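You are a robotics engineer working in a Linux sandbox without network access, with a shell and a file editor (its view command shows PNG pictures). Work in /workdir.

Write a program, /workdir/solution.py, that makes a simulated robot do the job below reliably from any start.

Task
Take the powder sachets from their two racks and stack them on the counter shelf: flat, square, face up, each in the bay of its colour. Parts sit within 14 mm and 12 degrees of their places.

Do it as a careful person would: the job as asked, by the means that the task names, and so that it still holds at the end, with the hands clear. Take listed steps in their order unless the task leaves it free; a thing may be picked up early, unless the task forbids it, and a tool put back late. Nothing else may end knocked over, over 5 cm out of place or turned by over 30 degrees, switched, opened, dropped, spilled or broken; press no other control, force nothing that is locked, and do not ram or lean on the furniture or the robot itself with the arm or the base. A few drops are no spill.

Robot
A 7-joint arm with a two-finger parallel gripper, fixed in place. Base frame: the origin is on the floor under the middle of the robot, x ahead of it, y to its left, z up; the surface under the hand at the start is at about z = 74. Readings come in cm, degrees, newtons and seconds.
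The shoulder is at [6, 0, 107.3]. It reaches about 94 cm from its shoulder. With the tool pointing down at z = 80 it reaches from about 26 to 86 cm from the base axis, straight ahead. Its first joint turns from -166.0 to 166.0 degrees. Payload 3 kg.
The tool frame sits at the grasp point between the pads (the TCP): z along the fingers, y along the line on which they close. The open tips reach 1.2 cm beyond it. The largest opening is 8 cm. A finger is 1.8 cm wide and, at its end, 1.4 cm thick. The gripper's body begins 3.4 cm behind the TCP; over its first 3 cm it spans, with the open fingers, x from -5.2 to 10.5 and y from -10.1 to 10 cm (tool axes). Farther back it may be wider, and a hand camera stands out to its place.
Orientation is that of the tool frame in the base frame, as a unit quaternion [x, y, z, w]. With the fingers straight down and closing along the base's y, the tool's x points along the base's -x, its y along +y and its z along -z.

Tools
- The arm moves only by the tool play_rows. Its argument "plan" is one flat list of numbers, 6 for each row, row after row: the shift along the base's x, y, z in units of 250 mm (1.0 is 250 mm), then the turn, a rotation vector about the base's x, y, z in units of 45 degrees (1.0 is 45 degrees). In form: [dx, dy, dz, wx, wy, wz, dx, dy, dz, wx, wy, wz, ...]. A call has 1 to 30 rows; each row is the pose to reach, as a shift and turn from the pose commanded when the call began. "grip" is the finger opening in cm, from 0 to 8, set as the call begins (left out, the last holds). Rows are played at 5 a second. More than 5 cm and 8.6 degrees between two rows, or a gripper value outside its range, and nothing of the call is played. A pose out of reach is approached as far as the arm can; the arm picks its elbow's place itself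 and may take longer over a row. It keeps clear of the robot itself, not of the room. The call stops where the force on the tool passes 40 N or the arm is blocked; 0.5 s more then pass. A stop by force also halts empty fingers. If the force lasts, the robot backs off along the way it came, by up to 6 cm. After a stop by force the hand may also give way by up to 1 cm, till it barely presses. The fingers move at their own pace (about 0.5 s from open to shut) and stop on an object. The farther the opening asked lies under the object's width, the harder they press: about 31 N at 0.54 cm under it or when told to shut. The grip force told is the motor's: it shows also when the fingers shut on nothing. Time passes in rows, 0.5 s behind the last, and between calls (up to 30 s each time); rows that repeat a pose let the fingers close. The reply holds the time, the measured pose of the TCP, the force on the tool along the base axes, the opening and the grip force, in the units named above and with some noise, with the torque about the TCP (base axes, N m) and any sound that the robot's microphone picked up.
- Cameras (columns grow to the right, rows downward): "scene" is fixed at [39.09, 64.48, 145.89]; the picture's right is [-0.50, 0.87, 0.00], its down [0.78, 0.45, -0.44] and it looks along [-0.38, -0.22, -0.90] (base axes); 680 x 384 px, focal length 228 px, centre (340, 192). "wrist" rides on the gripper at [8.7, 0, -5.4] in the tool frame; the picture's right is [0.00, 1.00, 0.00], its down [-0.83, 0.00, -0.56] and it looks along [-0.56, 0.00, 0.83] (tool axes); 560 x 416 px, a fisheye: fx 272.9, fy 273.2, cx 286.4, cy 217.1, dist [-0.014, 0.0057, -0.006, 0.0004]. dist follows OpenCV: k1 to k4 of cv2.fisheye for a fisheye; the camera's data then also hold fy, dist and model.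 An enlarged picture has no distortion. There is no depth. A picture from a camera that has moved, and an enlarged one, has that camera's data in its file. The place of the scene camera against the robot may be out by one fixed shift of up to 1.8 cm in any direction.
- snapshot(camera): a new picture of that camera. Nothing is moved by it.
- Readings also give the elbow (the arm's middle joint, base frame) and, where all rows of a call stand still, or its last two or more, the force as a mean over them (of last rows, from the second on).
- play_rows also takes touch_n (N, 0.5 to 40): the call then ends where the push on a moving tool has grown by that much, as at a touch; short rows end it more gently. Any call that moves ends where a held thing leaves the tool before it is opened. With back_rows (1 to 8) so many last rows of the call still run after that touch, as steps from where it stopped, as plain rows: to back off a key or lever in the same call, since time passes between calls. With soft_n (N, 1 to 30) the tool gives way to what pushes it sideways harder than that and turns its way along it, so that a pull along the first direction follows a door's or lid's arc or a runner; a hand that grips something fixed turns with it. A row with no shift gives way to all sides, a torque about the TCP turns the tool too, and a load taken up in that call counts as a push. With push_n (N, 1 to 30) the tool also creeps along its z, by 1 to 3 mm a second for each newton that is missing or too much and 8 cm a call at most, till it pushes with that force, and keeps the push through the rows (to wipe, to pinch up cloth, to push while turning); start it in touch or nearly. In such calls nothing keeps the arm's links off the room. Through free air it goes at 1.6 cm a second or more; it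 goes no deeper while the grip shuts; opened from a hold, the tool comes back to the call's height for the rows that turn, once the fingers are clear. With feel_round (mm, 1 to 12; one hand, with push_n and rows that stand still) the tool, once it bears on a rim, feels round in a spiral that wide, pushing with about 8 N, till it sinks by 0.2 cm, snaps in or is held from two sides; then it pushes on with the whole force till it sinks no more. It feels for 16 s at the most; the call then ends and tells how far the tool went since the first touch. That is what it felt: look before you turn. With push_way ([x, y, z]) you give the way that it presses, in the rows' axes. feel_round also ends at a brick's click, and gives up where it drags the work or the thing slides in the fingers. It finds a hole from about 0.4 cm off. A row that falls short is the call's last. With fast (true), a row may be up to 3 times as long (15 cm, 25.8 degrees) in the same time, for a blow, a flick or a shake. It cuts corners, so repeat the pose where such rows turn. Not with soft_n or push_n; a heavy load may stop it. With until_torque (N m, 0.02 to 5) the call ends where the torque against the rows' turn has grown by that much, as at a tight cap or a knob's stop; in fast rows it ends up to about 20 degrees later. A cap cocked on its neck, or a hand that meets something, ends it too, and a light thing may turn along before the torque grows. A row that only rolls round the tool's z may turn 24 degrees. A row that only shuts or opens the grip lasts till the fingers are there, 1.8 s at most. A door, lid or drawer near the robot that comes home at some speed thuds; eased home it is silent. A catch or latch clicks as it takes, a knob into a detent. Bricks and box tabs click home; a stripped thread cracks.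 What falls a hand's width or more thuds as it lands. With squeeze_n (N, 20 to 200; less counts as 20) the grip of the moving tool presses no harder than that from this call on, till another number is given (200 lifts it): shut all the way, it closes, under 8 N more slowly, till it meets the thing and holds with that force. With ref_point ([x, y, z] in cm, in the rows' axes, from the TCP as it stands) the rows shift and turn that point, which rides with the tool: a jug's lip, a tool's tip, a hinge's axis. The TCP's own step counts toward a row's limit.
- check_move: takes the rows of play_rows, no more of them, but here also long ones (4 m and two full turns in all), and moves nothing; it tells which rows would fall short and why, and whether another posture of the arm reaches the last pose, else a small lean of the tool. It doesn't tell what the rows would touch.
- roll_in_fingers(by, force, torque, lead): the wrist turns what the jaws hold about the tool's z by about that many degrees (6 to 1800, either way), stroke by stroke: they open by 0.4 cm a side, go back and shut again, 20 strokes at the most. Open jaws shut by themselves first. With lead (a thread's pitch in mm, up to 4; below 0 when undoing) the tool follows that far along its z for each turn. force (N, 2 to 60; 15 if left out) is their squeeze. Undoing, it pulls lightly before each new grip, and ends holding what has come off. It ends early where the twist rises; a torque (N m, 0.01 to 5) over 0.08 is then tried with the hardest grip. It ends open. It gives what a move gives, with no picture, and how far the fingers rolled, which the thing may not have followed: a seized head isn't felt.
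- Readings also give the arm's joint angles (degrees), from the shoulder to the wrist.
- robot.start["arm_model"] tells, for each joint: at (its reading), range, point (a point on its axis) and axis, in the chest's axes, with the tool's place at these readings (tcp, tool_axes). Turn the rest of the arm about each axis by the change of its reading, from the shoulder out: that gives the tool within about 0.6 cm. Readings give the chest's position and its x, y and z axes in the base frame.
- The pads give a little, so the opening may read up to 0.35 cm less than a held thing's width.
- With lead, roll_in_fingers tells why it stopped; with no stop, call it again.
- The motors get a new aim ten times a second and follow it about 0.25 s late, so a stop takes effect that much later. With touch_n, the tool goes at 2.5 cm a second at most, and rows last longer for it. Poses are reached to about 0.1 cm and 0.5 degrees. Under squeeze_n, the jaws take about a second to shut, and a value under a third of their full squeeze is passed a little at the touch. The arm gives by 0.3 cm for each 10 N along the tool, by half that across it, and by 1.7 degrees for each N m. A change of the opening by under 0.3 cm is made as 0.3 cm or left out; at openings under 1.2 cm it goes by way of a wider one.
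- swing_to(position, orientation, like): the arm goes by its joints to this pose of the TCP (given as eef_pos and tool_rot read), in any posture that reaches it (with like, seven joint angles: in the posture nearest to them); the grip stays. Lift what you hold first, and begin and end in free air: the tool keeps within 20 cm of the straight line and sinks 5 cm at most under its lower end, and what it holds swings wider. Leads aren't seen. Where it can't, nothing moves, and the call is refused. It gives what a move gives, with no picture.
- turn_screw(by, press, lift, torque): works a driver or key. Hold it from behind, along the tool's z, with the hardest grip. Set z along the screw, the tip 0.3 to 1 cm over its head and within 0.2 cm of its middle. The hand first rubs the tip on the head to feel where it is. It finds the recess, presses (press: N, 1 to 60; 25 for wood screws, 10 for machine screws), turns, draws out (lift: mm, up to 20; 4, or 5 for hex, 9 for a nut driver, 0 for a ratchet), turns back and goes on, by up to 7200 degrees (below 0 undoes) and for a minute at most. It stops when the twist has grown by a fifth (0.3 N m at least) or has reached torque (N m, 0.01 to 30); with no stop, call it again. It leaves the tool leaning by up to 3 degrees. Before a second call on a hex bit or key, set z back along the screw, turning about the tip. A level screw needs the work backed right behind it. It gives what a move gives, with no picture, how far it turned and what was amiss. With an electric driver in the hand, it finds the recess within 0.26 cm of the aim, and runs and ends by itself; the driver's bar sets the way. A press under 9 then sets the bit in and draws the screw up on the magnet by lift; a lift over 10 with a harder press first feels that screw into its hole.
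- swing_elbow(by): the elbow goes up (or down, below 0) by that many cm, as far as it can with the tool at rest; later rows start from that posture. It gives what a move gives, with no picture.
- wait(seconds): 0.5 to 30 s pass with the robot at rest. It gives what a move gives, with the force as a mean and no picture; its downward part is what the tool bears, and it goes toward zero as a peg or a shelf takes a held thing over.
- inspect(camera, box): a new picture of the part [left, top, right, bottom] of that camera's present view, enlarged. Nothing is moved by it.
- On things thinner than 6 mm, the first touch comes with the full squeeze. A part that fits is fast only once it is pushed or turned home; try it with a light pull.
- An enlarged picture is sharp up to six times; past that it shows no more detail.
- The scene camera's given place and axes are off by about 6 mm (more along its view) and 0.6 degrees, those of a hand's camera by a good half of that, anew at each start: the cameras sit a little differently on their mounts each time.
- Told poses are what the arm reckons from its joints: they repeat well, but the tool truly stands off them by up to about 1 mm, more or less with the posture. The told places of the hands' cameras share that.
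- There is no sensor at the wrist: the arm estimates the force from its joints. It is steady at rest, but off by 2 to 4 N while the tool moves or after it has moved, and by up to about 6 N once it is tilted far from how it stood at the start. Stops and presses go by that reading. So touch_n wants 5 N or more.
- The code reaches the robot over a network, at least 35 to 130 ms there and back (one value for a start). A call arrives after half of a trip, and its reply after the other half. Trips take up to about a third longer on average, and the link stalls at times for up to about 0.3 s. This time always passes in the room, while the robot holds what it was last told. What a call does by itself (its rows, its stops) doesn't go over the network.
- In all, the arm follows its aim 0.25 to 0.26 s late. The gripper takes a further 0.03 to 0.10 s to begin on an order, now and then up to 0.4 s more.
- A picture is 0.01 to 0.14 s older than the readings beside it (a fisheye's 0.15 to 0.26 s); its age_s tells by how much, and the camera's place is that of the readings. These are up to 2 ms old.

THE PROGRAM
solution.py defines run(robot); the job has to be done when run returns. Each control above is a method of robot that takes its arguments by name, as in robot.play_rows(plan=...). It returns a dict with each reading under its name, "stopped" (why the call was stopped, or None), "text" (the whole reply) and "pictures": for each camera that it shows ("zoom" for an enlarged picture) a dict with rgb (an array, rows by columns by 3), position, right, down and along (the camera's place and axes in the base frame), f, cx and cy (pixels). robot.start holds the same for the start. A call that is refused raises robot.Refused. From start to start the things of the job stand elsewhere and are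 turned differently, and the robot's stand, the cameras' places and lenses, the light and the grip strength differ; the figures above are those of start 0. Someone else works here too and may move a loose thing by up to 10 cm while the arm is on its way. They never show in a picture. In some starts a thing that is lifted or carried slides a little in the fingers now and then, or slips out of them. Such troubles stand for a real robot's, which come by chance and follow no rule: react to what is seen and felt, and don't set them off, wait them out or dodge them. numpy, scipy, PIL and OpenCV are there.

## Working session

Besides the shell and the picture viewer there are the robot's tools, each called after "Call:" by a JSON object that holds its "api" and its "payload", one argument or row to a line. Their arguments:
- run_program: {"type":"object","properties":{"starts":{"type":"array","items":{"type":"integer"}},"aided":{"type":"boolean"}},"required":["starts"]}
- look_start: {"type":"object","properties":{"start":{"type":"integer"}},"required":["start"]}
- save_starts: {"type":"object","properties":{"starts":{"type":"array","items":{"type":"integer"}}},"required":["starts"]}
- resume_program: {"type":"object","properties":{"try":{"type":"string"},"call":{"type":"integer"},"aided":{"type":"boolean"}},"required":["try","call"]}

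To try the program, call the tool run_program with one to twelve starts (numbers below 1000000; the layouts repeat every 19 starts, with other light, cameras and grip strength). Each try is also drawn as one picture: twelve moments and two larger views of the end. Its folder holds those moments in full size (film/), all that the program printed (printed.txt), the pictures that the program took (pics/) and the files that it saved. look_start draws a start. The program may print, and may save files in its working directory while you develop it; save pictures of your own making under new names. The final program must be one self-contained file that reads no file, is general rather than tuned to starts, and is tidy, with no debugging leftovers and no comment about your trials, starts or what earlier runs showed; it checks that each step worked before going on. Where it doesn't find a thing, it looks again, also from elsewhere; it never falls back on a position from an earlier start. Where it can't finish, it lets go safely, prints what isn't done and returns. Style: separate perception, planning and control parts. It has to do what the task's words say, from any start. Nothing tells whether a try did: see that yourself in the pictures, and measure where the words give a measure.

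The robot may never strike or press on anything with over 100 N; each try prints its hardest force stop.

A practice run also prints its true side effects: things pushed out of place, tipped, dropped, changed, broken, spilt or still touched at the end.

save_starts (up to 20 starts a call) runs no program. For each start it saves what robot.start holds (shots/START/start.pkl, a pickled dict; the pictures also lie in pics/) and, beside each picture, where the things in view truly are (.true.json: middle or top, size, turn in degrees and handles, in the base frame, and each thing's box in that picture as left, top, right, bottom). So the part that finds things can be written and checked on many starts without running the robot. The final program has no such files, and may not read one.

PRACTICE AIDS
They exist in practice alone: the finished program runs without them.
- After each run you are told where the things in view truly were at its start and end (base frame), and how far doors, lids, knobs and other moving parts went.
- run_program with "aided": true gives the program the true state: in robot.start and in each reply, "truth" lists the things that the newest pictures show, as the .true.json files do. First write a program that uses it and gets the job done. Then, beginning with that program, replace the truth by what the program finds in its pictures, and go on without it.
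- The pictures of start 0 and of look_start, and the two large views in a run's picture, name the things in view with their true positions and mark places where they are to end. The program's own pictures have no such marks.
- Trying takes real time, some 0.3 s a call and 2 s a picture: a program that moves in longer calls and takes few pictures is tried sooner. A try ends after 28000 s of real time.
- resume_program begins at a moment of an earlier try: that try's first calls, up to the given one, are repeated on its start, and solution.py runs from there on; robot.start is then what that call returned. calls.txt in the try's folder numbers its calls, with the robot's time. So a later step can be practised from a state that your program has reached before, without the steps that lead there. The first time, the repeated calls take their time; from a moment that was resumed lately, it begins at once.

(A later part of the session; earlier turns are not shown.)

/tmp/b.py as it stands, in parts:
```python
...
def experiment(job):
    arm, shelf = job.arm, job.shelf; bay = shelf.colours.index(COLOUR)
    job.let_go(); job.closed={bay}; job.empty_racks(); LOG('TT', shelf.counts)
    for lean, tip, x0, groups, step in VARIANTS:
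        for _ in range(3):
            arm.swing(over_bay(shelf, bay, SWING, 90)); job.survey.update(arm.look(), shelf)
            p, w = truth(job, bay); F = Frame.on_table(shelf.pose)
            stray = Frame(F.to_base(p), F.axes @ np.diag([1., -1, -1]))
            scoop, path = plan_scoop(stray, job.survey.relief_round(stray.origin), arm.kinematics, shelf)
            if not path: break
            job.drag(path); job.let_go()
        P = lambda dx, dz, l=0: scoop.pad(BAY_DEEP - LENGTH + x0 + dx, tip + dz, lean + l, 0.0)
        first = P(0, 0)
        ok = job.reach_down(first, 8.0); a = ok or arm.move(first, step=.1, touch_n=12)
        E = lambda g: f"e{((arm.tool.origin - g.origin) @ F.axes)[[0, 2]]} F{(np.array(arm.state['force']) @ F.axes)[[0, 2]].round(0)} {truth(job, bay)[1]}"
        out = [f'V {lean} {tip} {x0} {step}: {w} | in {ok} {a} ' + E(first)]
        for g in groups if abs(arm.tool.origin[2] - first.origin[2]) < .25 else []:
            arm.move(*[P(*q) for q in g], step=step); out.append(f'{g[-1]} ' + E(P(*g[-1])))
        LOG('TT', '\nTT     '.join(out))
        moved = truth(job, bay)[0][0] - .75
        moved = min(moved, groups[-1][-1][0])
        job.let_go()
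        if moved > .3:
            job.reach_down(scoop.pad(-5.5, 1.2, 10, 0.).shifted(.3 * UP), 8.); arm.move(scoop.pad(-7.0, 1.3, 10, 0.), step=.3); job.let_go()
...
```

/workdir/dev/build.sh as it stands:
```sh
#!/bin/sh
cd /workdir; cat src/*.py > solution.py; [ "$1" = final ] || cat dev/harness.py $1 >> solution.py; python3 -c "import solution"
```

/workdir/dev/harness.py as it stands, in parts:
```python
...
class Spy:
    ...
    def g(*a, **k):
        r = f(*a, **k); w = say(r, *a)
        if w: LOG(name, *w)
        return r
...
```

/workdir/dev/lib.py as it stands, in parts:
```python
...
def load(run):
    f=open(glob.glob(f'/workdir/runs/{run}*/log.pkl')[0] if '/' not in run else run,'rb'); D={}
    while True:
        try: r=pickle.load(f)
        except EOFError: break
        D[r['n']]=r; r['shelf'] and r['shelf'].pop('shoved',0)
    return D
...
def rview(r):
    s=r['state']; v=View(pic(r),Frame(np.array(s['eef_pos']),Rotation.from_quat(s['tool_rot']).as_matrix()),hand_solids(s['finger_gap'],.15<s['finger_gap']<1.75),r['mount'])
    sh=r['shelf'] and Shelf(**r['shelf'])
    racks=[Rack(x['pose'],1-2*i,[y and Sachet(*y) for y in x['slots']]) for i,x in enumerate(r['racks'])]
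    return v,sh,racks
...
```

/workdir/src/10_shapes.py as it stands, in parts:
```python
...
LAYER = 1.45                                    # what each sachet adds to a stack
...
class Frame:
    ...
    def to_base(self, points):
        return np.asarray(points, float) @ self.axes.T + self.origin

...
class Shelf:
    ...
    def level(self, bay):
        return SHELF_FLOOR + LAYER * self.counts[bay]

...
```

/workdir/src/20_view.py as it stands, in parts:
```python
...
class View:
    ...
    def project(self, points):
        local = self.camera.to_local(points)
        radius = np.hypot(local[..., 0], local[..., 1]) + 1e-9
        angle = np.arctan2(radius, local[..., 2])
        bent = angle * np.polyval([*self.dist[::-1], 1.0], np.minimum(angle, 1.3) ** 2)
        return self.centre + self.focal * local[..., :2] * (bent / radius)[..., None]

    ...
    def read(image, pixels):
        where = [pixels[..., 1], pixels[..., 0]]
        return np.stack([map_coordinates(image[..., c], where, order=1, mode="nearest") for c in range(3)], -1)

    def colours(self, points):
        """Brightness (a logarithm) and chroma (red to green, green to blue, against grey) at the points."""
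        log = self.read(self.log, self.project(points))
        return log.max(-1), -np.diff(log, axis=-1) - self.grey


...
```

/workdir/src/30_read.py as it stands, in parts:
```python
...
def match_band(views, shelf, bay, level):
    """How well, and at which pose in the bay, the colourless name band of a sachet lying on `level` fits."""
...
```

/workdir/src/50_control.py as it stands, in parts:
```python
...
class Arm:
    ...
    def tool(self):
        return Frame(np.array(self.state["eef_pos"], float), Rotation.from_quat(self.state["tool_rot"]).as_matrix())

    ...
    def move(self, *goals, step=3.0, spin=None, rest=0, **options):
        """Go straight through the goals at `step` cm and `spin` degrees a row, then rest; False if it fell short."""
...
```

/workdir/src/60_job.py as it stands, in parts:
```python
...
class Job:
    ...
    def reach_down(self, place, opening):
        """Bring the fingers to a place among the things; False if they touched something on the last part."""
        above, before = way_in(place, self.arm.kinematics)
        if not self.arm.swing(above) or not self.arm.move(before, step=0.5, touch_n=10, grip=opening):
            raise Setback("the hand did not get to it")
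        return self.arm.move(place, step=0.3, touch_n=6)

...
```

```bash
cd /workdir; cat src/30_read.py; grep -E '^(== tr|match_band|stood)' runs/077_start35/out.txt | head -40
```

```text
HUES = np.array([(0.693, 0.721), (0.668, -0.744), (-0.164, 0.986)])     # of COLOURS, as directions of chroma


def colour_votes(view, points):
    """For each colour, the share of the points that clearly have its hue."""
    chroma = view.colours(points.reshape(-1, 3))[1]
    along = chroma @ HUES.T
    clear = along.max(1) > 0.35
    return np.bincount(along.argmax(1)[clear], minlength=len(COLOURS)) / max(len(chroma), 1)


def lettering(view, points, seen):
    """The contrast along rows of points 1 mm apart: high on the name band, low on a sachet's back."""
    brightness = view.read(view.log, view.project(points)).mean(-1)
    detail = brightness - uniform_filter1d(brightness, 21, axis=-1)
    return np.sqrt(np.mean(detail[seen] ** 2))


def read_bays(view, shelf):
    """The colour of each bay's label, or None unless all three are plain to see."""
    colours = []
    for bay in range(BAYS):
        label = grid([BAY_DEEP], shelf.bay_y(bay) + np.linspace(-0.8, 0.8, 15) * LABEL_HALF,
                     np.linspace(LABEL_LOW + 0.6, LABEL_HIGH - 0.6, 4))
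        votes = colour_votes(view, Frame.on_table(shelf.pose).to_base(label))
        colours.append(COLOURS[votes.argmax()] if votes.max() > 0.6 else None)
    return colours if set(colours) == set(COLOURS) else None


def read_slot(view, rack, slot):
    """Votes for the colour of the sachet in the slot, and a vote (-1 to 1) for its facing."""
    frame, x = Frame.on_table(rack.pose), rack.slot_x(slot)
    aside = frame.to_local(view.camera.origin)[0] - x
    top = grid([x], np.arange(-7.4, 7.5, 0.2), SACHET_TOP - np.arange(0, 0.35, 0.1))
    ends = grid([x], np.outer([-1, 1], np.arange(6.6, 7.6, 0.15)).ravel(), SACHET_TOP - np.arange(0.2, 2, 0.15))
    seams = frame.to_base(np.vstack([top.reshape(-1, 3), ends.reshape(-1, 3)]))
    votes = colour_votes(view, seams[view.sees(seams)])
    band = grid([x + 0.52 * np.sign(aside)], np.arange(-4.5, 4.5, 0.1), SACHET_TOP - np.arange(1.3, 2.8, 0.15))
    band = frame.to_base(band[0].swapaxes(0, 1))
    seen = view.sees(band, [rack])
    if abs(aside) < 5 or seen.mean() < 0.8:
        return votes, 0.0
    return votes, np.sign(aside) * np.clip((lettering(view, band, seen) - 0.085) / 0.03, -1, 1)


def read_slots(view, rack):
    return [read_slot(view, rack, slot) for slot in range(SLOTS)]


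def judge_slots(readings):
    """What each slot holds, by the votes of several views; UNREAD where they don't make it plain."""
    sachets = []
    for slot in zip(*readings):
        votes, facing = (np.sum(column, 0) for column in zip(*slot))
        plain = abs(facing) > 0.8 and np.diff(np.sort(votes))[-1] > 0.65
        sachets.append(Sachet(COLOURS[votes.argmax()], int(np.sign(facing))) if plain else UNREAD)
    return sachets


def slot_filled(view, rack, slot):
    """Whether a slot, seen from above, shows the print and folds of a sachet rather than bare wood."""
    frame = Frame.on_table(rack.pose)
    side = np.sign(frame.to_local(view.camera.origin)[1])
    strip = grid(rack.slot_x(slot) + np.arange(-0.7, 0.71, 0.1), side * np.arange(-2.5, 6.5, 0.1), [SACHET_TOP - 2])
    log = view.read(view.log, view.project(frame.to_base(strip[:, :, 0])))
    detail = np.sqrt(np.mean((log - uniform_filter1d(log, 31, axis=1)) ** 2, axis=(1, 2)))
    return detail.max() + np.sqrt(np.diff(log, axis=-1).var(1).sum(-1)).max() > 0.23


def pinched_right(view, colour):
    """Whether the fingers are on a seam of that colour, with the rack's side where it should be from there."""
    seam = view.tool.to_base(grid(np.arange(3.5, 7, 0.05), np.arange(-0.25, 0.26, 0.05), [-PINCH]))
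    side = grid(BLOCK_HALF + np.array([-1.0, 1.0]), [-2, -1.75, -1.5, 1.5, 1.75, 2], [view.tool.origin[2] - RACK_TOP])
    wood, beside = view.colours(view.tool.to_base(side[:, :, 0]))[1]
    tint, contrast = np.linalg.norm([wood, wood - beside], axis=-1).mean(1)
    return colour_votes(view, seam)[COLOURS.index(colour)] > 0.08 and tint > 0.2 and contrast > 0.14


def match_band(views, shelf, bay, level):
    """How well, and at which pose in the bay, the colourless name band of a sachet lying on `level` fits."""
    cell, slack = 0.1, np.array([50, 30])
    halves = np.rint(np.array([LENGTH, WIDTH]) / 2 / cell)
    x, y = np.moveaxis(cell * grid(*(np.arange(-half, half + 1) for half in halves)), -1, 0)
    xs, ys = (cell * np.arange(-half, half + 1) for half in halves + slack)
    x = np.abs(x)
    band = (x < BAND_HALF) & (y > BAND_NEAR) & (y < BAND_FAR)
    ring = (x < BAND_HALF + 0.6) & (y > BAND_NEAR - 0.5) & (y < BAND_FAR + 0.4) & ~band
    weight = np.where(x > BAND_HALF - 0.6, 3.0, 1.0)
    pattern = weight * ring / weight[ring].sum() - weight * band / weight[band].sum()
    points = grid(xs, ys, [level + 0.75 * THICK])[:, :, 0]
    hue, found = HUES[COLOURS.index(shelf.colours[bay])], []
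    for yaw in np.add.outer((0, 180), np.arange(-15, 15.1, 1.5)).ravel():
        in_bay = Frame.on_table(shelf.pose).to_base(Frame.on_table((0, shelf.bay_y(bay), yaw)).to_base(points))
        tint = np.mean([np.clip(4 * view.colours(in_bay)[1] @ hue - 0.8, 0, 1) for view in views], 0)
        score = cv2.matchTemplate(np.float32(tint), np.float32(pattern), cv2.TM_CCORR)
        shift = cell * (np.array(np.unravel_index(score.argmax(), score.shape)) - slack)
        found.append((score.max(), np.append(turn(UP, yaw)[:2, :2] @ shift, yaw)))
    return max(found, key=lambda match: match[0])


def read_top(view, shelf, bay):
    """The pose in its bay of the top sachet, or None unless it has the bay's colour and lies flat and face up."""
    level = shelf.level(bay) - LAYER
    score, pose = match_band([view], shelf, bay, level)
    raised = match_band([view], shelf, bay, level + 2 * LAYER)[0]
    return pose if score > max(0.55, raised) else None


def stack_grown(views, shelf, bay):
    """Whether one more sachet than counted lies face up in a bay, by the parallax between opposite views."""
    counted, grown = (match_band(views, shelf, bay, shelf.level(bay) - k * LAYER)[0] for k in (1.4, 0.4))
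    return grown > max(0.55, counted)


def read_jut(view, shelf, bay):
    """How far a sachet juts out of a bay's stack, as seen from over the lip; 0 if none is beyond the lip."""
    def reaches(way):
        line = grid([-LENGTH / 2 - way], shelf.bay_y(bay) + np.arange(-4, 4.1, 0.2), [shelf.level(bay) - LAYER])
        return colour_votes(view, Frame.on_table(shelf.pose).to_base(line))[COLOURS.index(shelf.colours[bay])] > 0.4

    return max(takewhile(reaches, np.arange(1.5, 6.1, 0.5)), default=0.0)


def floor_bare(view, shelf, bay):
    floor = grid(np.arange(-7, 7.1, 0.5), shelf.bay_y(bay) + np.arange(-4.5, 4.6, 0.5), [SHELF_FLOOR])
    return colour_votes(view, Frame.on_table(shelf.pose).to_base(floor)).sum() < 0.04


== transfer the left rack 7 2 [3, 0, 3] drawn 0.0
stood 0.561
match_band 2 4 79.15 0.764 [ 0.  -0.8  0. ]
match_band 2 4 82.05 0.5 [ 0.32 -0.89  1.5 ]
== transfer the left rack 5 2 [3, 0, 4] drawn 0.0
stood 0.541
match_band 2 5 80.6 0.75 [ 0.42 -0.69  1.5 ]
match_band 2 5 83.5 0.582 [ 0.12 -0.9   1.5 ]
== transfer the left rack 2 2 [3, 0, 5] drawn 0.0
stood 0.481
match_band 2 6 82.05 0.851 [-0.2 -0.8  0. ]
match_band 2 6 84.95 0.477 [ 0.22 -0.89  1.5 ]
== transfer the right rack 8 0 [3, 0, 6] drawn 0.0
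stood 0.481
match_band 0 4 79.15 0.561 [ -0.53   1.09 181.5 ]
match_band 0 4 82.05 0.515 [  0.2   1.3 180. ]
== transfer the right rack 3 0 [4, 0, 6] drawn 0.0
stood 0.481
match_band 0 5 80.6 0.568 [ -0.22   0.59 181.5 ]
match_band 0 5 83.5 0.494 [  0.18   0.8  181.5 ]
== transfer the right rack 1 0 [5, 0, 6] drawn 0.0
stood 0.531
match_band 0 6 82.05 0.658 [  0.98   0.73 181.5 ]
match_band 0 6 84.95 0.45 [  0.37   0.62 183.  ]
```

View /workdir/runs/077_start35/film.png

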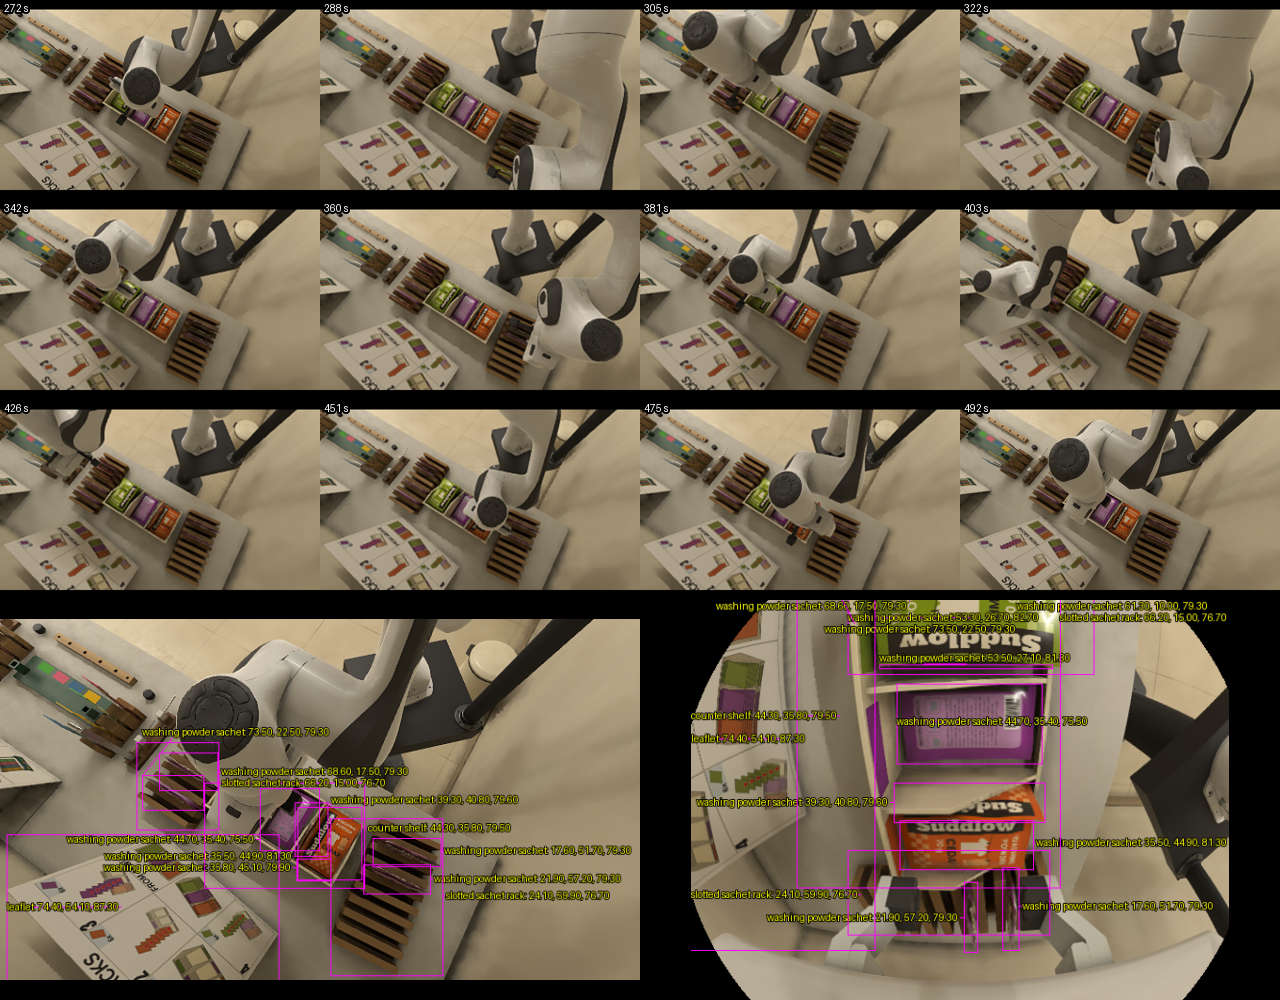

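```bash
cd /workdir; cat dev/lib.py; sed -n 1,75p src/20_view.py
```

```text
import glob,pickle,sys,time,json
exec(''.join(open(f).read() for f in sorted(glob.glob('/workdir/src/*.py'))))
np.set_printoptions(precision=2,suppress=True,linewidth=200)
def survey(s,run='006'):
    L=pickle.load(open(f'/workdir/runs/{run}_start{s}/log.pkl','rb'))
    return dict(L)
def true_racks(s):
    t=json.load(open(f'/workdir/shots/{s%19}/pics/000_scene.true.json'))['things']
    c=np.array([x['centre'] for x in t]); out=[]
    for g in (c[:9],c[9:]):
        k=np.arange(len(g))-4; A=np.polyfit(k,g[:,:2],1)
        out.append(np.array([A[1,0],A[1,1],np.degrees(np.arctan2(A[0,1],A[0,0]))]))
    return out
def draw(view,things,sc=2):
    im=cv2.resize((255*(view.rgb[:,:,::-1]/255)**.75).astype(np.uint8),None,fx=sc,fy=sc,interpolation=cv2.INTER_CUBIC)
    for t in things:
        p=Frame.on_table(t.pose).to_base(t.edges()[0]); p=p[view.sees(p,things)]
        for u in view.project(p): cv2.circle(im,tuple(np.rint((u+.5)*sc-.5).astype(int)),1,(255,255,0),-1)
    return im
def mont(ims,cols,out='/tmp/a.png',sc=1):
    h=max(i.shape[0] for i in ims); w=max(i.shape[1] for i in ims)
    rows=(len(ims)+cols-1)//cols
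    M=np.zeros((rows*h,cols*w,3),np.uint8)
    for k,i in enumerate(ims):
        if i.ndim==2: i=np.dstack([i]*3)
        M[k//cols*h:k//cols*h+i.shape[0],k%cols*w:k%cols*w+i.shape[1]]=i
    cv2.imwrite(out,cv2.resize(M,None,fx=sc,fy=sc,interpolation=cv2.INTER_AREA) if sc!=1 else M)
def mkview(D,n,mount=np.zeros(6),gap=8):
    st=D['start']; f=lambda p:Frame(np.array(p['position'],float),np.array([p['right'],p['down'],p['along']],float).T)
    c0=f(st['pictures']['wrist']); T0=Frame(np.array(st['eef_pos']),Rotation.from_quat(st['tool_rot']).as_matrix())
    c=f(D[n]['pictures']['wrist'])
    tool=Frame(c.to_base(c0.to_local(T0.origin)),c.axes@c0.axes.T@T0.axes)
    return View(D[n]['pictures']['wrist'],tool,hand_solids(gap,False),mount)

def scatter(x,y,cols,size=400,rad=2):
    im=np.full((size,size,3),255,np.uint8); x=np.asarray(x);y=np.asarray(y)
    x0,x1,y0,y1=x.min(),x.max(),y.min(),y.max()
    f=lambda a,b:(int(35+(a-x0)/(x1-x0)*(size-45)),int(size-20-(b-y0)/(y1-y0)*(size-30)))
    for t in np.linspace(0,1,5):
        a=x0+t*(x1-x0); b=y0+t*(y1-y0)
        cv2.putText(im,f'{a:.2f}',(f(a,y0)[0]-15,size-4),0,.35,(0,0,0),1); cv2.putText(im,f'{b:.2f}',(0,f(x0,b)[1]+4),0,.35,(0,0,0),1)
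    for a,b,c,r in zip(x,y,cols,np.broadcast_to(rad,x.shape)): cv2.circle(im,f(a,b),int(r),c,-1)
    return im
BGR=[(0,140,255),(200,0,160),(0,170,0),(90,90,90)]

def load(run):
    f=open(glob.glob(f'/workdir/runs/{run}*/log.pkl')[0] if '/' not in run else run,'rb'); D={}
    while True:
        try: r=pickle.load(f)
        except EOFError: break
        D[r['n']]=r; r['shelf'] and r['shelf'].pop('shoved',0)
    return D
def pic(r,cam=None):
    p=r['pictures'][cam or list(r['pictures'])[0]]; return dict(p,rgb=cv2.imdecode(p['rgb'],1))
def rview(r):
    s=r['state']; v=View(pic(r),Frame(np.array(s['eef_pos']),Rotation.from_quat(s['tool_rot']).as_matrix()),hand_solids(s['finger_gap'],.15<s['finger_gap']<1.75),r['mount'])
    sh=r['shelf'] and Shelf(**r['shelf'])
    racks=[Rack(x['pose'],1-2*i,[y and Sachet(*y) for y in x['slots']]) for i,x in enumerate(r['racks'])]
    return v,sh,racks
def bgr(r,g=.75): return (255*(pic(r)['rgb'][:,:,::-1]/255)**g).astype(np.uint8)

def true_rack(r,rack):
    F=Frame.on_table(rack.pose); P=[];K=[]
    for t in r['truth']:
        c=F.to_local(t['centre'])
        if 'rack' in t['name'] and np.hypot(*c[:2])<3: return np.array([*t['centre'][:2],rack.pose[2]+wrap(2*(t['yaw']+90-rack.pose[2]))/2])
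        if 'powder' in t['name'] and abs(c[2]-79.3)<.15 and abs(c[1])<3 and abs(c[0])<16 and t['tilt']>80: P.append(t['centre'][:2]);K.append(round(c[0]/3.5))
    if len(K)<3: return None
    A=np.polyfit(K,np.array(P),1); return np.array([A[1,0],A[1,1],np.degrees(np.arctan2(A[0,1],A[0,0]))])
def in_shelf(shelf, stray):
    along = Frame.on_table(shelf.pose).axes.T @ stray.axes[:, 0]
    return (Frame.on_table(shelf.pose).to_local(stray.origin), wrap(2 * np.degrees(np.arctan2(along[1], along[0]))) / 2, slope_of(stray))
Shelf.bay_at = staticmethod(lambda y: int(np.clip(np.rint(1 - y / BAY_PITCH), 0, BAYS - 1)))
# =============================================================================
# Perception
# =============================================================================

SURE, FAIR = 0.55, 0.35     # the support from which a fitted pose is believed: a new one, an unchanged one


def first_hit(eye, points, solids):
    """The share of the way from the eye to each of the points that is free of the convex solids."""
    rays = points - eye
    free = np.ones(rays.shape[:-1])
    for solid in solids:
        room = solid[:, 3] - 0.04 - solid[:, :3] @ eye
        rate = rays @ solid[:, :3].T
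        rate[np.abs(rate) < 1e-9] = 1e-9
        cut = room / rate
        enter = np.where(rate < 0, cut, 0).max(-1).clip(0)
        free = np.where(enter < np.where(rate > 0, cut, 1).min(-1), np.minimum(free, enter), free)
    return free


class View:
    """A picture of the hand camera.  `mount` is the camera's error: turn (rad) and shift."""

    def __init__(self, picture, tool, hand, mount):
        self.rgb = np.asarray(picture["rgb"], np.float32)
        self.log = np.log(cv2.GaussianBlur(self.rgb, (0, 0), 0.8) + 12.0)
        self.focal = np.array([picture["f"], picture.get("fy", picture["f"])])
        self.centre = np.array([picture["cx"], picture["cy"]])
        self.dist = picture["dist"]
        self.told = Frame(np.array(picture["position"], float),
                          np.array([picture["right"], picture["down"], picture["along"]], float).T)
        self.tool, self.hand = tool, hand
        chroma = -np.diff(self.log, axis=-1)
        plain = chroma[(np.abs(chroma - (0.06, 0.15)) < 0.25).all(-1) & (self.rgb.min(-1) > 40)]
        self.grey = np.percentile(plain, 25, axis=0) if len(plain) > 1000 else np.array([0.05, 0.1])
        self.remount(mount)

    def remount(self, mount):
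        self.camera = Frame(self.told.to_base(mount[3:]), self.told.axes @ Rotation.from_rotvec(mount[:3]).as_matrix())

    def project(self, points):
        local = self.camera.to_local(points)
        radius = np.hypot(local[..., 0], local[..., 1]) + 1e-9
        angle = np.arctan2(radius, local[..., 2])
        bent = angle * np.polyval([*self.dist[::-1], 1.0], np.minimum(angle, 1.3) ** 2)
        return self.centre + self.focal * local[..., :2] * (bent / radius)[..., None]

    def sees(self, points, things=()):
        """Which points are inside the picture and not behind the hand or one of the things."""
        pixels = self.project(points)
        seen = (pixels > 3).all(-1) & (pixels < np.array(self.rgb.shape[1::-1]) - 4).all(-1)
        seen &= np.linalg.norm((pixels - self.centre) / self.focal, axis=-1) < 1.0
        seen[seen] = first_hit(self.camera.origin, points[seen], self.tool.place(self.hand) + solids_of(things)) == 1
        return seen

    @staticmethod
    def read(image, pixels):
        where = [pixels[..., 1], pixels[..., 0]]
        return np.stack([map_coordinates(image[..., c], where, order=1, mode="nearest") for c in range(3)], -1)

    def colours(self, points):
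        """Brightness (a logarithm) and chroma (red to green, green to blue, against grey) at the points."""
        log = self.read(self.log, self.project(points))
        return log.max(-1), -np.diff(log, axis=-1) - self.grey


class EdgeMatch:
    """The edge strength across each visible edge point of a thing, at its assumed pose."""
    STEP, BLEED = 0.5, 0.4      # pixels: between samples, and by which blur widens a bright rim

    def __init__(self, view, thing, others, reach):
        frame = Frame.on_table(thing.pose)
        local, tangents = thing.edges()
        seen = view.sees(frame.to_base(local), [thing, *others])
```

```bash
cd /workdir; cat > dev/v13.py <<'E'
exec(open('/workdir/dev/lib.py').read())
import re
rows=[]
for d in sorted(glob.glob('/workdir/runs/069_start*'))+['/workdir/runs/077_start35']:
    D=load(d+'/log.pkl'); L=open(d+'/out.txt').read().split('\n'); n=None; armed=False
    for l in L:
        if l.startswith('stood'): armed=True
        m=re.match(r'\s+#(\d+) pic',l)
        if m: n=int(m[1])
        if armed and l.startswith('best_fit the shelf'): pose=np.array(re.findall(r'\[([^]]*)\]',l)[0].split(),float)
        if armed and l.startswith('match_band'):
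            armed=False; bay=int(l.split()[1]); v,sh,racks=rview(D[n]); sh.pose=pose
            lv=sh.level(bay)-LAYER
            s=[match_band([v],sh,bay,lv+k*LAYER)[0] for k in (-1.4,-1,-.4,0,.6,1)]
            rows.append((d[-11:],n,sh.colours[bay],sh.counts[bay],*s))
pickle.dump(rows,open('/tmp/v13.pkl','wb'))
E
export OMP_NUM_THREADS=1 OPENBLAS_NUM_THREADS=1; time python3 dev/v13.py; python3 - <<'E'
import pickle,numpy as np
np.set_printoptions(precision=2,suppress=True,linewidth=160)
R=pickle.load(open('/tmp/v13.pkl','rb')); S=np.array([r[4:] for r in R]); c=np.array([r[3] for r in R])
print(len(R))
for r in R[-6:]: print(r[:4],np.array(r[4:]))
ok=np.array([r[0].startswith('069') for r in R])&(S[:,3]>.5)
for k in range(1,7):
    m=ok&(c==k); print(k,m.sum(),'med',np.median(S[m],0),'min0',S[m,3].min().round(2),'true(-.4 vs -1.4) min',(S[m,2]-S[m,0]).min().round(2),'(0 vs -1)',np.percentile(S[m,3]-S[m,1],[0,10,50]),' not grown (1 vs 0) max',np.percentile(S[m,5]-S[m,3],[50,90,100]), 'passes now',(S[m,5]>.55).mean().round(2))
E
```

```text
216
('077_start35', 186, 'green', 4) [0.73 0.73 0.77 0.76 0.67 0.63]
('077_start35', 219, 'green', 5) [0.88 0.86 0.78 0.75 0.69 0.66]
('077_start35', 238, 'green', 6) [0.75 0.76 0.83 0.85 0.75 0.7 ]
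('077_start35', 257, 'orange', 4) [0.72 0.68 0.61 0.56 0.45 0.44]
('077_start35', 276, 'orange', 5) [0.72 0.69 0.62 0.57 0.57 0.59]
('077_start35', 295, 'orange', 6) [0.75 0.81 0.71 0.66 0.5  0.48]
1 33 med [0.77 0.82 0.86 0.82 0.75 0.7 ] min0 0.75 true(-.4 vs -1.4) min -0.01 (0 vs -1) [-0.09 -0.06  0.02]  not grown (1 vs 0) max [-0.12 -0.1  -0.08] passes now 1.0
2 35 med [0.78 0.81 0.86 0.83 0.76 0.7 ] min0 0.76 true(-.4 vs -1.4) min 0.02 (0 vs -1) [-0.08 -0.06  0.03]  not grown (1 vs 0) max [-0.12 -0.09 -0.09] passes now 1.0
3 40 med [0.76 0.78 0.87 0.84 0.76 0.69] min0 0.69 true(-.4 vs -1.4) min -0.01 (0 vs -1) [-0.05 -0.03  0.04]  not grown (1 vs 0) max [-0.14 -0.11  0.07] passes now 1.0
4 33 med [0.77 0.78 0.8  0.81 0.72 0.65] min0 0.72 true(-.4 vs -1.4) min -0.12 (0 vs -1) [-0.1  -0.08  0.06]  not grown (1 vs 0) max [-0.15 -0.12  0.  ] passes now 1.0
5 34 med [0.87 0.87 0.84 0.8  0.73 0.67] min0 0.74 true(-.4 vs -1.4) min -0.11 (0 vs -1) [-0.13 -0.12 -0.1 ]  not grown (1 vs 0) max [-0.14 -0.08 -0.08] passes now 1.0
6 34 med [0.78 0.82 0.88 0.84 0.76 0.69] min0 0.77 true(-.4 vs -1.4) min 0.01 (0 vs -1) [-0.09 -0.07  0.02]  not grown (1 vs 0) max [-0.11 -0.1  -0.09] passes now 1.0
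real	7m35.018s
user	7m33.238s
sys	0m0.490s
```

```bash
cd /workdir; sed -i "s/job.let_go(); job.closed={bay}; job.empty_racks(); LOG('TT', shelf.counts)/job.let_go()/" dev/y15.py
(cat dev/y15.py; echo "COLOUR='purple'; A=[[(.23,0),(.38,.65),(.54,1.3),(.7,2.)]]; B=[[(.3,0),(.55,.3),(.8,.9),(1.,2.)]]; Q=[[(.35,0.05),(.8,1.),(1.,2.)]]; VARIANTS=[(10,.25,-.03,A,.8),(10,.25,-.03,B,.8),(10,.25,-.03,Q,1.5),(11.5,.3,.02,A,.8),(11.5,.3,0.02,B,.8),(8,.2,-.03,A,.8),(8,.2,-.03,B,.8),(8,.2,-.03,Q,1.5)]") > /tmp/b.py; python3 dev/mkres.py 069_start35 167 /tmp/b.py
```

```text
(no output)
```

Call:
{"api": "resume_program", "payload": {
  "try": "069_start35",
  "call": 167,
  "aided": true
}}

```text
start 35: the program ran to its end; ended at 559 s after 125 calls; force stops 0; side effects: none; picture: runs/078_start35/film.png
truly, at the start (base frame, cm): washing powder sachet middle [15.2, 48.8, 79.3], turned -45.0 degrees; washing powder sachet middle [17.4, 51.5, 79.3], turned -45.0 degrees; washing powder sachet middle [19.6, 54.3, 79.3], turned -45.0 degrees; washing powder sachet middle [21.8, 57.0, 79.3], turned -45.0 degrees; washing powder sachet middle [23.9, 59.8, 79.3], turned -45.0 degrees; washing powder sachet middle [26.1, 62.5, 79.3], turned -45.0 degrees; washing powder sachet middle [28.3, 65.2, 79.3], turned -45.0 degrees; washing powder sachet middle [30.5, 68.0, 79.3], turned -45.0 degrees; washing powder sachet middle [32.7, 70.7, 79.3], turned -45.0 degrees; washing powder sachet middle [56.4, 4.9, 79.3], turned 0.0 degrees; washing powder sachet middle [58.8, 7.4, 79.3], turned 0.0 degrees; washing powder sachet middle [61.3, 9.9, 79.3], turned 0.0 degrees; washing powder sachet middle [63.7, 12.4, 79.3], turned 0.0 degrees; washing powder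 sachet middle [66.2, 14.9, 79.3], turned 0.0 degrees; washing powder sachet middle [68.6, 17.4, 79.3], turned 0.0 degrees; washing powder sachet middle [71.1, 20.0, 79.3], turned 0.0 degrees
truly, at the end (base frame, cm): washing powder sachet middle [35.9, 45.5, 78.4], turned 136.0 degrees; washing powder sachet middle [17.5, 51.6, 79.3], turned -53.0 degrees; washing powder sachet middle [19.7, 54.4, 79.3], turned -53.0 degrees; washing powder sachet middle [21.8, 57.1, 79.3], turned -53.0 degrees; washing powder sachet middle [36.1, 45.4, 77.0], turned 136.0 degrees; washing powder sachet middle [26.2, 62.6, 79.3], turned -53.0 degrees; washing powder sachet middle [36.5, 45.2, 75.5], turned -47.0 degrees; washing powder sachet middle [30.5, 68.1, 79.3], turned -53.0 degrees; washing powder sachet middle [45.8, 36.7, 75.5], turned 136.0 degrees; washing powder sachet middle [53.7, 27.1, 78.4], turned -45.0 degrees; washing powder sachet middle [58.9, 7.4, 79.3], turned 167.0 degrees; washing powder sachet middle [61.3, 9.9, 79.3], turned 167.0 degrees; washing powder sachet middle [63.7, 12.5, 79.3], turned 167.0 degrees; washing powder sachet middle [54.3, 27.8, 77.0], turned -45.0 degrees; washing powder sachet middle [68.6, 17.5, 79.3], turned 167.0 degrees; washing powder sachet middle [54.0, 27.8, 75.5], turned -45.0 degrees
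```

```bash
cd /workdir; d=$(ls -d runs/*_start* | tail -1); grep -E '^TT|!!' $d/out.txt | sed -E 's/ +/ /g'; tail -5 $d/printed.txt
```

```text
TT V 10 0.25 -0.03 0.8: s[0.66 75.50] t180 | in False False e[-0.34 1.78] F[1. 0.] s[0.66 75.50] t180
TT V 10 0.25 -0.03 0.8: s[0.70 75.50] t180 | in False False e[-0.4 1.77] F[3. 0.] s[0.70 75.50] t180
TT V 10 0.25 -0.03 1.5: s[0.67 75.50] t180 | in False False e[-0.39 1.75] F[ 2. -0.] s[0.67 75.50] t180
TT V 11.5 0.3 0.02 0.8: s[0.66 75.50] t180 | in True True e[-0.03 0.12] F[2. 1.] s[0.73 75.50] t180
TT (0.7, 2.0) e[ 0.01 -0.1 ] F[ 2. -3.] s[0.88 75.50] t180
TT V 11.5 0.3 0.02 0.8: s[0.59 75.50] t180 | in False True e[-0.02 0.4 ] F[ 1. 10.] s[0.73 76.30] t172
TT V 8 0.2 -0.03 0.8: s[0.79 75.50] t180 | in True True e[-0.05 0.1 ] F[-1. 3.] s[0.79 75.50] t180
TT (0.7, 2.0) e[ 0. -0.05] F[ 2. -3.] s[0.93 75.50] t180
TT V 8 0.2 -0.03 0.8: s[0.66 75.50] t180 | in False True e[-0.03 0.12] F[2. 2.] s[0.74 75.50] t180
TT (1.0, 2.0) e[-0.05 -0.14] F[ 1. -2.] s[1.16 75.50] t180
TT V 8 0.2 -0.03 1.5: s[0.71 75.50] t180 | in False True e[-0.02 0.11] F[1. 2.] s[0.78 75.50] t180
TT (1.0, 2.0) e[ 0.02 -0.13] F[ 2. -2.] s[1.34 75.50] t180
```

```bash
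cd /workdir; grep -nE "finger|pad" dev/sim.py | cut -c1-260 | head -20; python3 - <<'E'
exec(open('/workdir/dev/lib.py').read())
D=load('/workdir/runs/078_start35/log.pkl'); r=[r for r in D.values() if r['state']['finger_gap']>7.9 and r['state']['eef_pos'][2]<77.2][0]
v,sh,_=rview(r); print(r['n'])
# the finger's near side face (tool x = +0.9), unwrapped
ys=np.arange(2.5,8.5,.02); zs=np.arange(-3.4,2.2,.02); ims=[]
for s in (1,-1):
    P=np.array([[(0.9,s*y,z) for y in ys] for z in zs]); im=v.read(v.rgb,v.project(v.tool.to_base(P)))
    im=(255*(im/255)**.6).astype(np.uint8).copy(); im=cv2.resize(im,None,fx=2,fy=2)
    for y in range(3,9): cv2.line(im,(int((y-2.5)*100),0),(int((y-2.5)*100),im.shape[0]),(0,255,255),1); cv2.putText(im,str(y),(int((y-2.5)*100)+2,12),0,.4,(0,255,255))
    for z in range(-3,3): cv2.line(im,(0,int((z+3.4)*100)),(600,int((z+3.4)*100)),(0,255,255),1); cv2.putText(im,str(z),(2,int((z+3.4)*100)-2),0,.4,(0,255,255))
    ims.append(im)
cv2.imwrite('/tmp/m.png',np.hstack(ims))
E
```

```text
6:PAR=dict(top=.3,mu=.28,pad=.65,mass=.07,heavy=.35,imp=10,tc=.004,edge=-22.,seam=.23,wood=.05,dt=.002,zeta=1)
40:            g=gbox((-.85,.85),(0,sg*.3),(-.6,1.26),f'mass=".01" friction="{P["pad"]} .02" condim="4" contype="2" conaffinity="1"')
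83:        return {'eef_pos':t.origin,'tool_rot':Rotation.from_matrix(t.axes).as_quat(),'finger_gap':max(0,s.d.qpos[s.fq].sum()*100),'grip_force':abs(s.d.actuator_force[0]),'force':s.force,'stopped':stopped,'joint angles':s.q}Traceback (most recent call last):
  File "<stdin>", line 2, in <module>
IndexError: list index out of range
```

View /tmp/m.png

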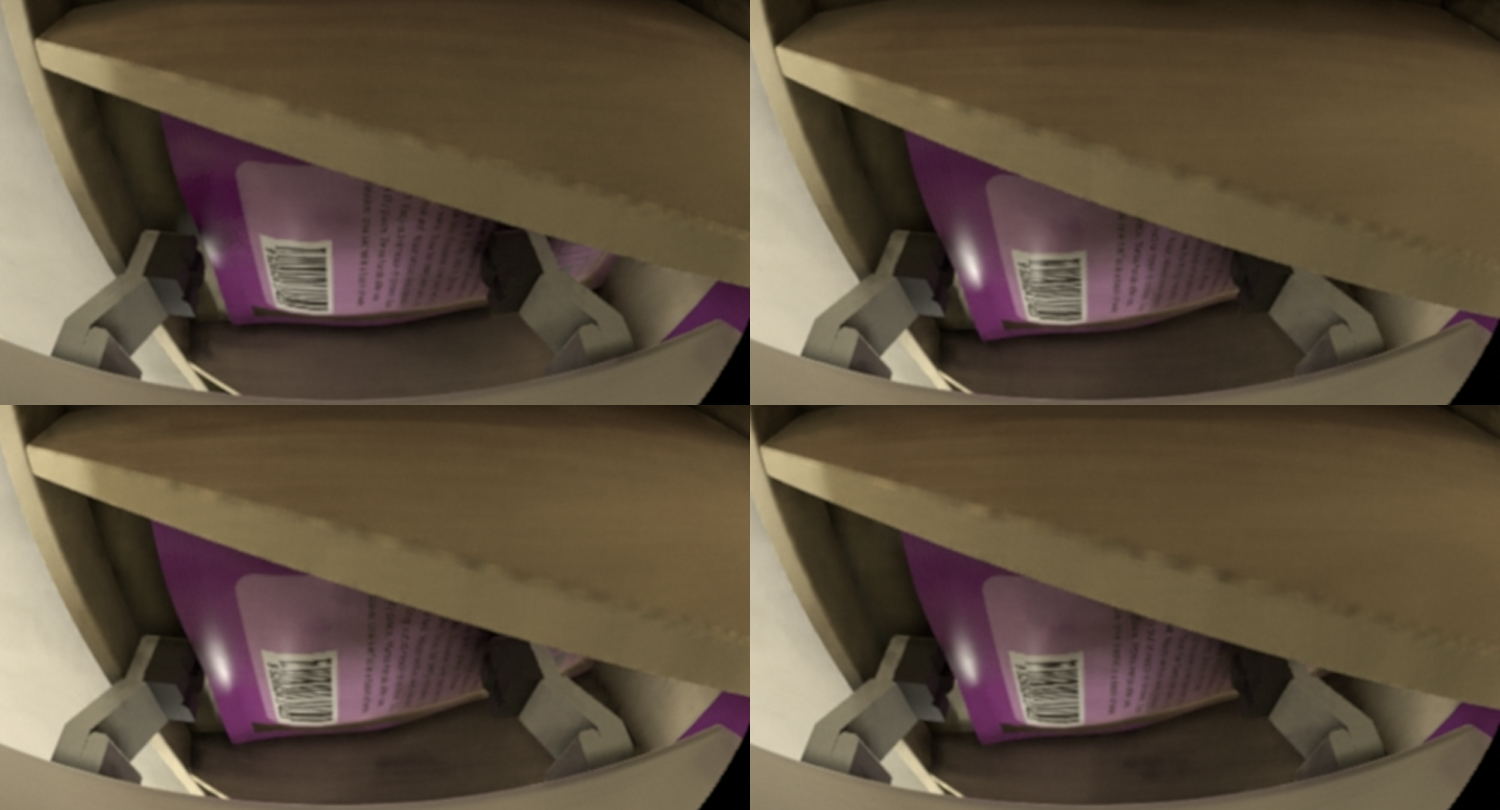

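```bash
cd /workdir; sed -n 30,48p dev/sim.py | cut -c1-250; python3 - <<'E'
exec(open('/workdir/dev/lib.py').read())
D=load('/workdir/runs/078_start35/log.pkl'); r=[r for r in D.values() if r['state']['finger_gap']>7.9][0]
v,sh,_=rview(r); print(r['n'])
ys=np.arange(2.5,8.5,.02); zs=np.arange(-3.4,2.2,.02); ims=[]
for s in (1,-1):
    P=np.array([[(0.9,s*y,z) for y in ys] for z in zs]); im=v.read(v.rgb,v.project(v.tool.to_base(P)))
    im=(255*(im/255)**.6).astype(np.uint8).copy(); im=cv2.resize(im,None,fx=2,fy=2)
    for y in range(3,9): cv2.line(im,(int((y-2.5)*100),0),(int((y-2.5)*100),im.shape[0]),(0,255,255),1); cv2.putText(im,str(y),(int((y-2.5)*100)+2,12),0,.4,(0,255,255))
    for z in range(-3,3): cv2.line(im,(0,int((z+3.4)*100)),(600,int((z+3.4)*100)),(0,255,255),1); cv2.putText(im,str(z),(2,int((z+3.4)*100)-2),0,.4,(0,255,255))
    ims.append(im)
cv2.imwrite('/tmp/m2.png',np.hstack(ims))
E
```

```text
        for b in range(3):
            for k in range(shelf.counts[b]):
                f=Frame(F.to_base((P['topx'] if 'topx' in P and b==1 and k==shelf.counts[b]-1 else rnd.normal(0,.3),shelf.bay_y(b)+(shelf.tops[b][1] or -.6)+rnd.normal(0,.15),74.8+.72+1.44*k)),F.axes)
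                free=k>=shelf.counts[b]-P.get('loose',2); s.stack.append((b,k))
                if free: B.append(body(f'k{b}{k}',f,sach))
                else: sh+=sach.replace('type=',f'pos="{S(F.to_local(f.origin)/100)}" type=')
        B[1]=body('shelf',F,sh)
        B.append(body('stray',stray,sach))
        fing=''
        for i,sg in enumerate((1,-1)):
            g=gbox((-.85,.85),(0,sg*.3),(-.6,1.26),f'mass=".01" friction="{P["pad"]} .02" condim="4" contype="2" conaffinity="1"')
            g+=gbox((-.9,.9),(sg*.08,sg*1.4),(-.6,1.2),'mass=".02" friction=".1" contype="2" conaffinity="1"')+gbox((-1,1),(sg*.1,sg*2.5),(-3.4,-.6),'mass=".02" friction=".1" contype="2" conaffinity="1"')
            fing+=f'<body name="f{i}" gravcomp="1"><joint name="f{i}" type="slide" axis="0 {sg} 0" range="0 .04" damping="40" armature=".3"/>{g}</body>'
        hand=gbox((-3.2,3.2),(-10.1,10.1),(-10,-3.4),'mass="1" friction=".1" contype="2" conaffinity="1"')+gbox((-5.2,11.3),(-1.8,1.8),(-10.7,-5.7),'mass=".1" friction=".1" contype="2" conaffinity="1"')+fing
        B.append(body('hand',tool,hand,extra='gravcomp="1"'))
        xml=f'''<mujoco><option timestep="{P['dt']}" cone="elliptic" impratio="{P['imp']}" integrator="implicitfast"/>
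<default><geom solref="{P['tc']} {P['zeta']}" solimp=".95 .99 .001"/></default>
<asset><mesh name="s" vertex="{S(np.array(v)/100)}"/><mesh name="d" vertex="{S(np.array(dv)/100)}"/></asset>
<worldbody><geom type="plane" size="3 3 1"/>{''.join(B)}</worldbody>
193
```

View /tmp/m2.png

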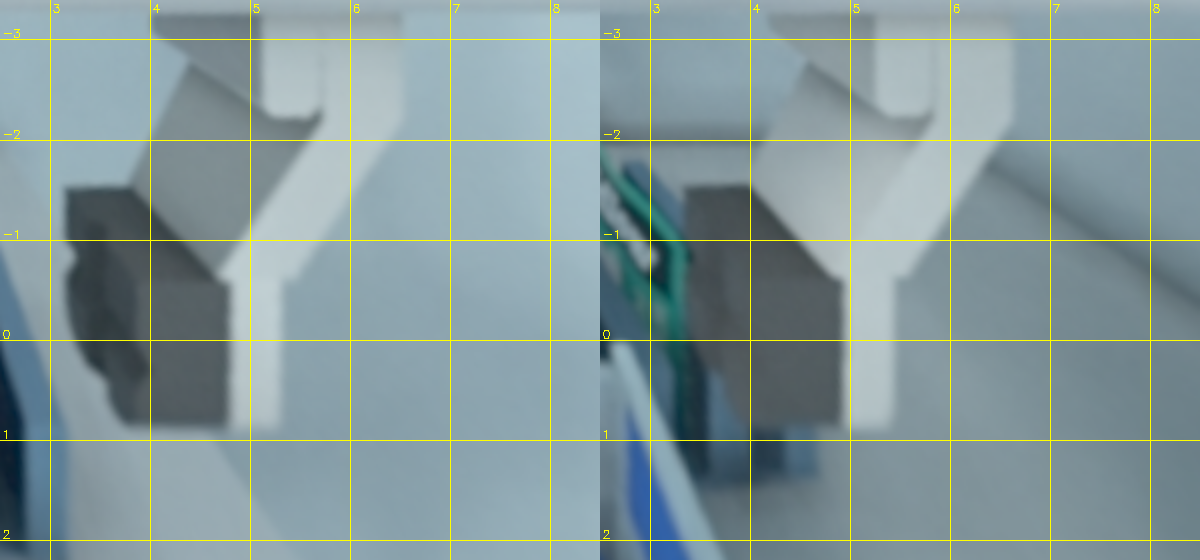

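```bash
cd /workdir; python3 - <<'E'
s=open('dev/y15.py').read()
s=s.replace("arm.move(*[P(*q) for q in g], step=step); out.append(f'{g[-1]} '","k = arm.move(*[P(*q) for q in g], step=step, spin=1.5, touch_n=25); out.append(f'{g[-1]} {k} '")
s=s.replace("ok = job.reach_down(first, 8.0); a = ok or arm.move(first, step=.1, touch_n=12)","ok = job.reach_down(P(-.0, .9), 8.0); ok or arm.move(P(0, .9), step=.1, touch_n=12); a = arm.move(first, step=.1, touch_n=12)")
open('dev/y16.py','w').write(s)
E
(cat dev/y16.py; echo "COLOUR='purple'
W=lambda e:[(0,0,4+e),(0,.27,6.5+e),(.03,.57,10.5+e),(.06,.87,15.5+e),(.15,1.17,21+e),(.5,1.7,22),(.8,2.4,22)]
S=lambda w:[[q] for q in w]
VARIANTS=[(10,.33,0.,S(W(0)),.2),(10,.33,0.,[W(0)],.2),(10,.33,0.,[W(2)],.2),(10,.33,0.,[W(-1.5)],.2),(10,.33,0.,S(W(2)),.2),(10,.33,0.,[W(1)],.2)]") > /tmp/b.py; python3 dev/mkres.py 069_start35 167 /tmp/b.py
```

```text
(no output)
```

Call:
{"api": "resume_program", "payload": {
  "try": "069_start35",
  "call": 167,
  "aided": true
}}

```text
start 35: the program ran to its end; ended at 477 s after 85 calls; force stops 0; side effects: none; picture: runs/079_start35/film.png
truly, at the start (base frame, cm): washing powder sachet middle [15.2, 48.8, 79.3], turned -45.0 degrees; washing powder sachet middle [17.4, 51.5, 79.3], turned -45.0 degrees; washing powder sachet middle [19.6, 54.3, 79.3], turned -45.0 degrees; washing powder sachet middle [21.8, 57.0, 79.3], turned -45.0 degrees; washing powder sachet middle [23.9, 59.8, 79.3], turned -45.0 degrees; washing powder sachet middle [26.1, 62.5, 79.3], turned -45.0 degrees; washing powder sachet middle [28.3, 65.2, 79.3], turned -45.0 degrees; washing powder sachet middle [30.5, 68.0, 79.3], turned -45.0 degrees; washing powder sachet middle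 [32.7, 70.7, 79.3], turned -45.0 degrees; washing powder sachet middle [56.4, 4.9, 79.3], turned 0.0 degrees; washing powder sachet middle [58.8, 7.4, 79.3], turned 0.0 degrees; washing powder sachet middle [61.3, 9.9, 79.3], turned 0.0 degrees; washing powder sachet middle [63.7, 12.4, 79.3], turned 0.0 degrees; washing powder sachet middle [66.2, 14.9, 79.3], turned 0.0 degrees; washing powder sachet middle [68.6, 17.4, 79.3], turned 0.0 degrees; washing powder sachet middle [71.1, 20.0, 79.3], turned 0.0 degrees
truly, at the end (base frame, cm): washing powder sachet middle [35.5, 45.1, 78.4], turned 135.0 degrees; washing powder sachet middle [17.5, 51.6, 79.3], turned -53.0 degrees; washing powder sachet middle [19.7, 54.4, 79.3], turned -53.0 degrees; washing powder sachet middle [21.8, 57.1, 79.3], turned -53.0 degrees; washing powder sachet middle [35.8, 45.1, 77.0], turned 135.0 degrees; washing powder sachet middle [26.2, 62.6, 79.3], turned -53.0 degrees; washing powder sachet middle [36.2, 44.8, 75.5], turned -47.0 degrees; washing powder sachet middle [30.5, 68.1, 79.3], turned -53.0 degrees; washing powder sachet middle [45.3, 36.1, 75.5], turned 135.0 degrees; washing powder sachet middle [53.2, 26.6, 78.4], turned -45.0 degrees; washing powder sachet middle [58.9, 7.4, 79.3], turned 167.0 degrees; washing powder sachet middle [61.3, 9.9, 79.3], turned 167.0 degrees; washing powder sachet middle [63.7, 12.5, 79.3], turned 167.0 degrees; washing powder sachet middle [53.8, 27.4, 77.0], turned -45.0 degrees; washing powder sachet middle [68.6, 17.5, 79.3], turned 167.0 degrees; washing powder sachet middle [53.5, 27.3, 75.5], turned -45.0 degrees
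```

```bash
cd /workdir; d=$(ls -d runs/*_start* | tail -1); grep -E '^TT|!!' $d/out.txt | sed -E 's/ +/ /g'; tail -5 $d/printed.txt
```

```text
TT V 10 0.33 0.0 0.2: s[0.68 75.50] t180 | in True True e[0.02 0.36] F[0. 8.] s[0.68 76.10] t174
TT V 10 0.33 0.0 0.2: s[0.77 75.50] t180 | in True True e[0.02 0.4 ] F[-0. 7.] s[0.70 76.10] t173
TT V 10 0.33 0.0 0.2: s[0.81 75.50] t180 | in True True e[0.01 0.37] F[1. 7.] s[0.67 76.10] t173
TT V 10 0.33 0.0 0.2: s[0.82 75.50] t180 | in True True e[-0.01 0.36] F[1. 8.] s[0.68 76.10] t174
TT V 10 0.33 0.0 0.2: s[0.74 75.50] t180 | in True True e[0.01 0.38] F[0. 7.] s[0.74 76.10] t174
TT V 10 0.33 0.0 0.2: s[0.75 75.50] t180 | in True True e[-0.03 0.03] F[ 1. -2.] s[0.75 75.50] t180
TT (0.8, 2.4, 22) True e[ 0.07 -0.03] F[ 2. -2.] s[0.75 75.50] t180
```

```bash
cd /workdir; python3 - <<'E'
s=open('dev/y16.py').read()
s=s.replace("ok = job.reach_down(P(-.0, .9), 8.0); ok or arm.move(P(0, .9), step=.1, touch_n=12); a = arm.move(first, step=.1, touch_n=12)","ok = job.reach_down(P(.3, 1.0), 8.0); arm.move(P(-.4, .9), step=.2); a = arm.move(P(-.25, 0), step=.1, touch_n=12); x0 -= .25; first = P(0, 0)")
s=s.replace("P = lambda dx, dz, l=0:","P = lambda dx, dz, l=0:")
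open('dev/y16.py','w').write(s)
E
(cat dev/y16.py; echo "COLOUR='purple'
W=lambda e:[(0,0,4+e),(0,.27,6.5+e),(.03,.57,10.5+e),(.06,.87,15.5+e),(.15,1.17,21+e),(.5,1.7,22),(.8,2.4,22)]
S=lambda w:[[q] for q in w]
VARIANTS=[(10,.33,0.,S(W(0)),.2),(10,.33,0.,[W(0)],.2),(10,.33,0.,S(W(3)),.2),(10,.33,0.,[W(3)],.2),(10,.33,0.,S([(0.1,0,3),(.2,0,6),(.3,0.1,9),(.4,.3,13),(.5,.6,17),(.6,1.,21),(.9,2.,22)]),.2)]") > /tmp/b.py; python3 dev/mkres.py 069_start35 167 /tmp/b.py
```

```text
(no output)
```

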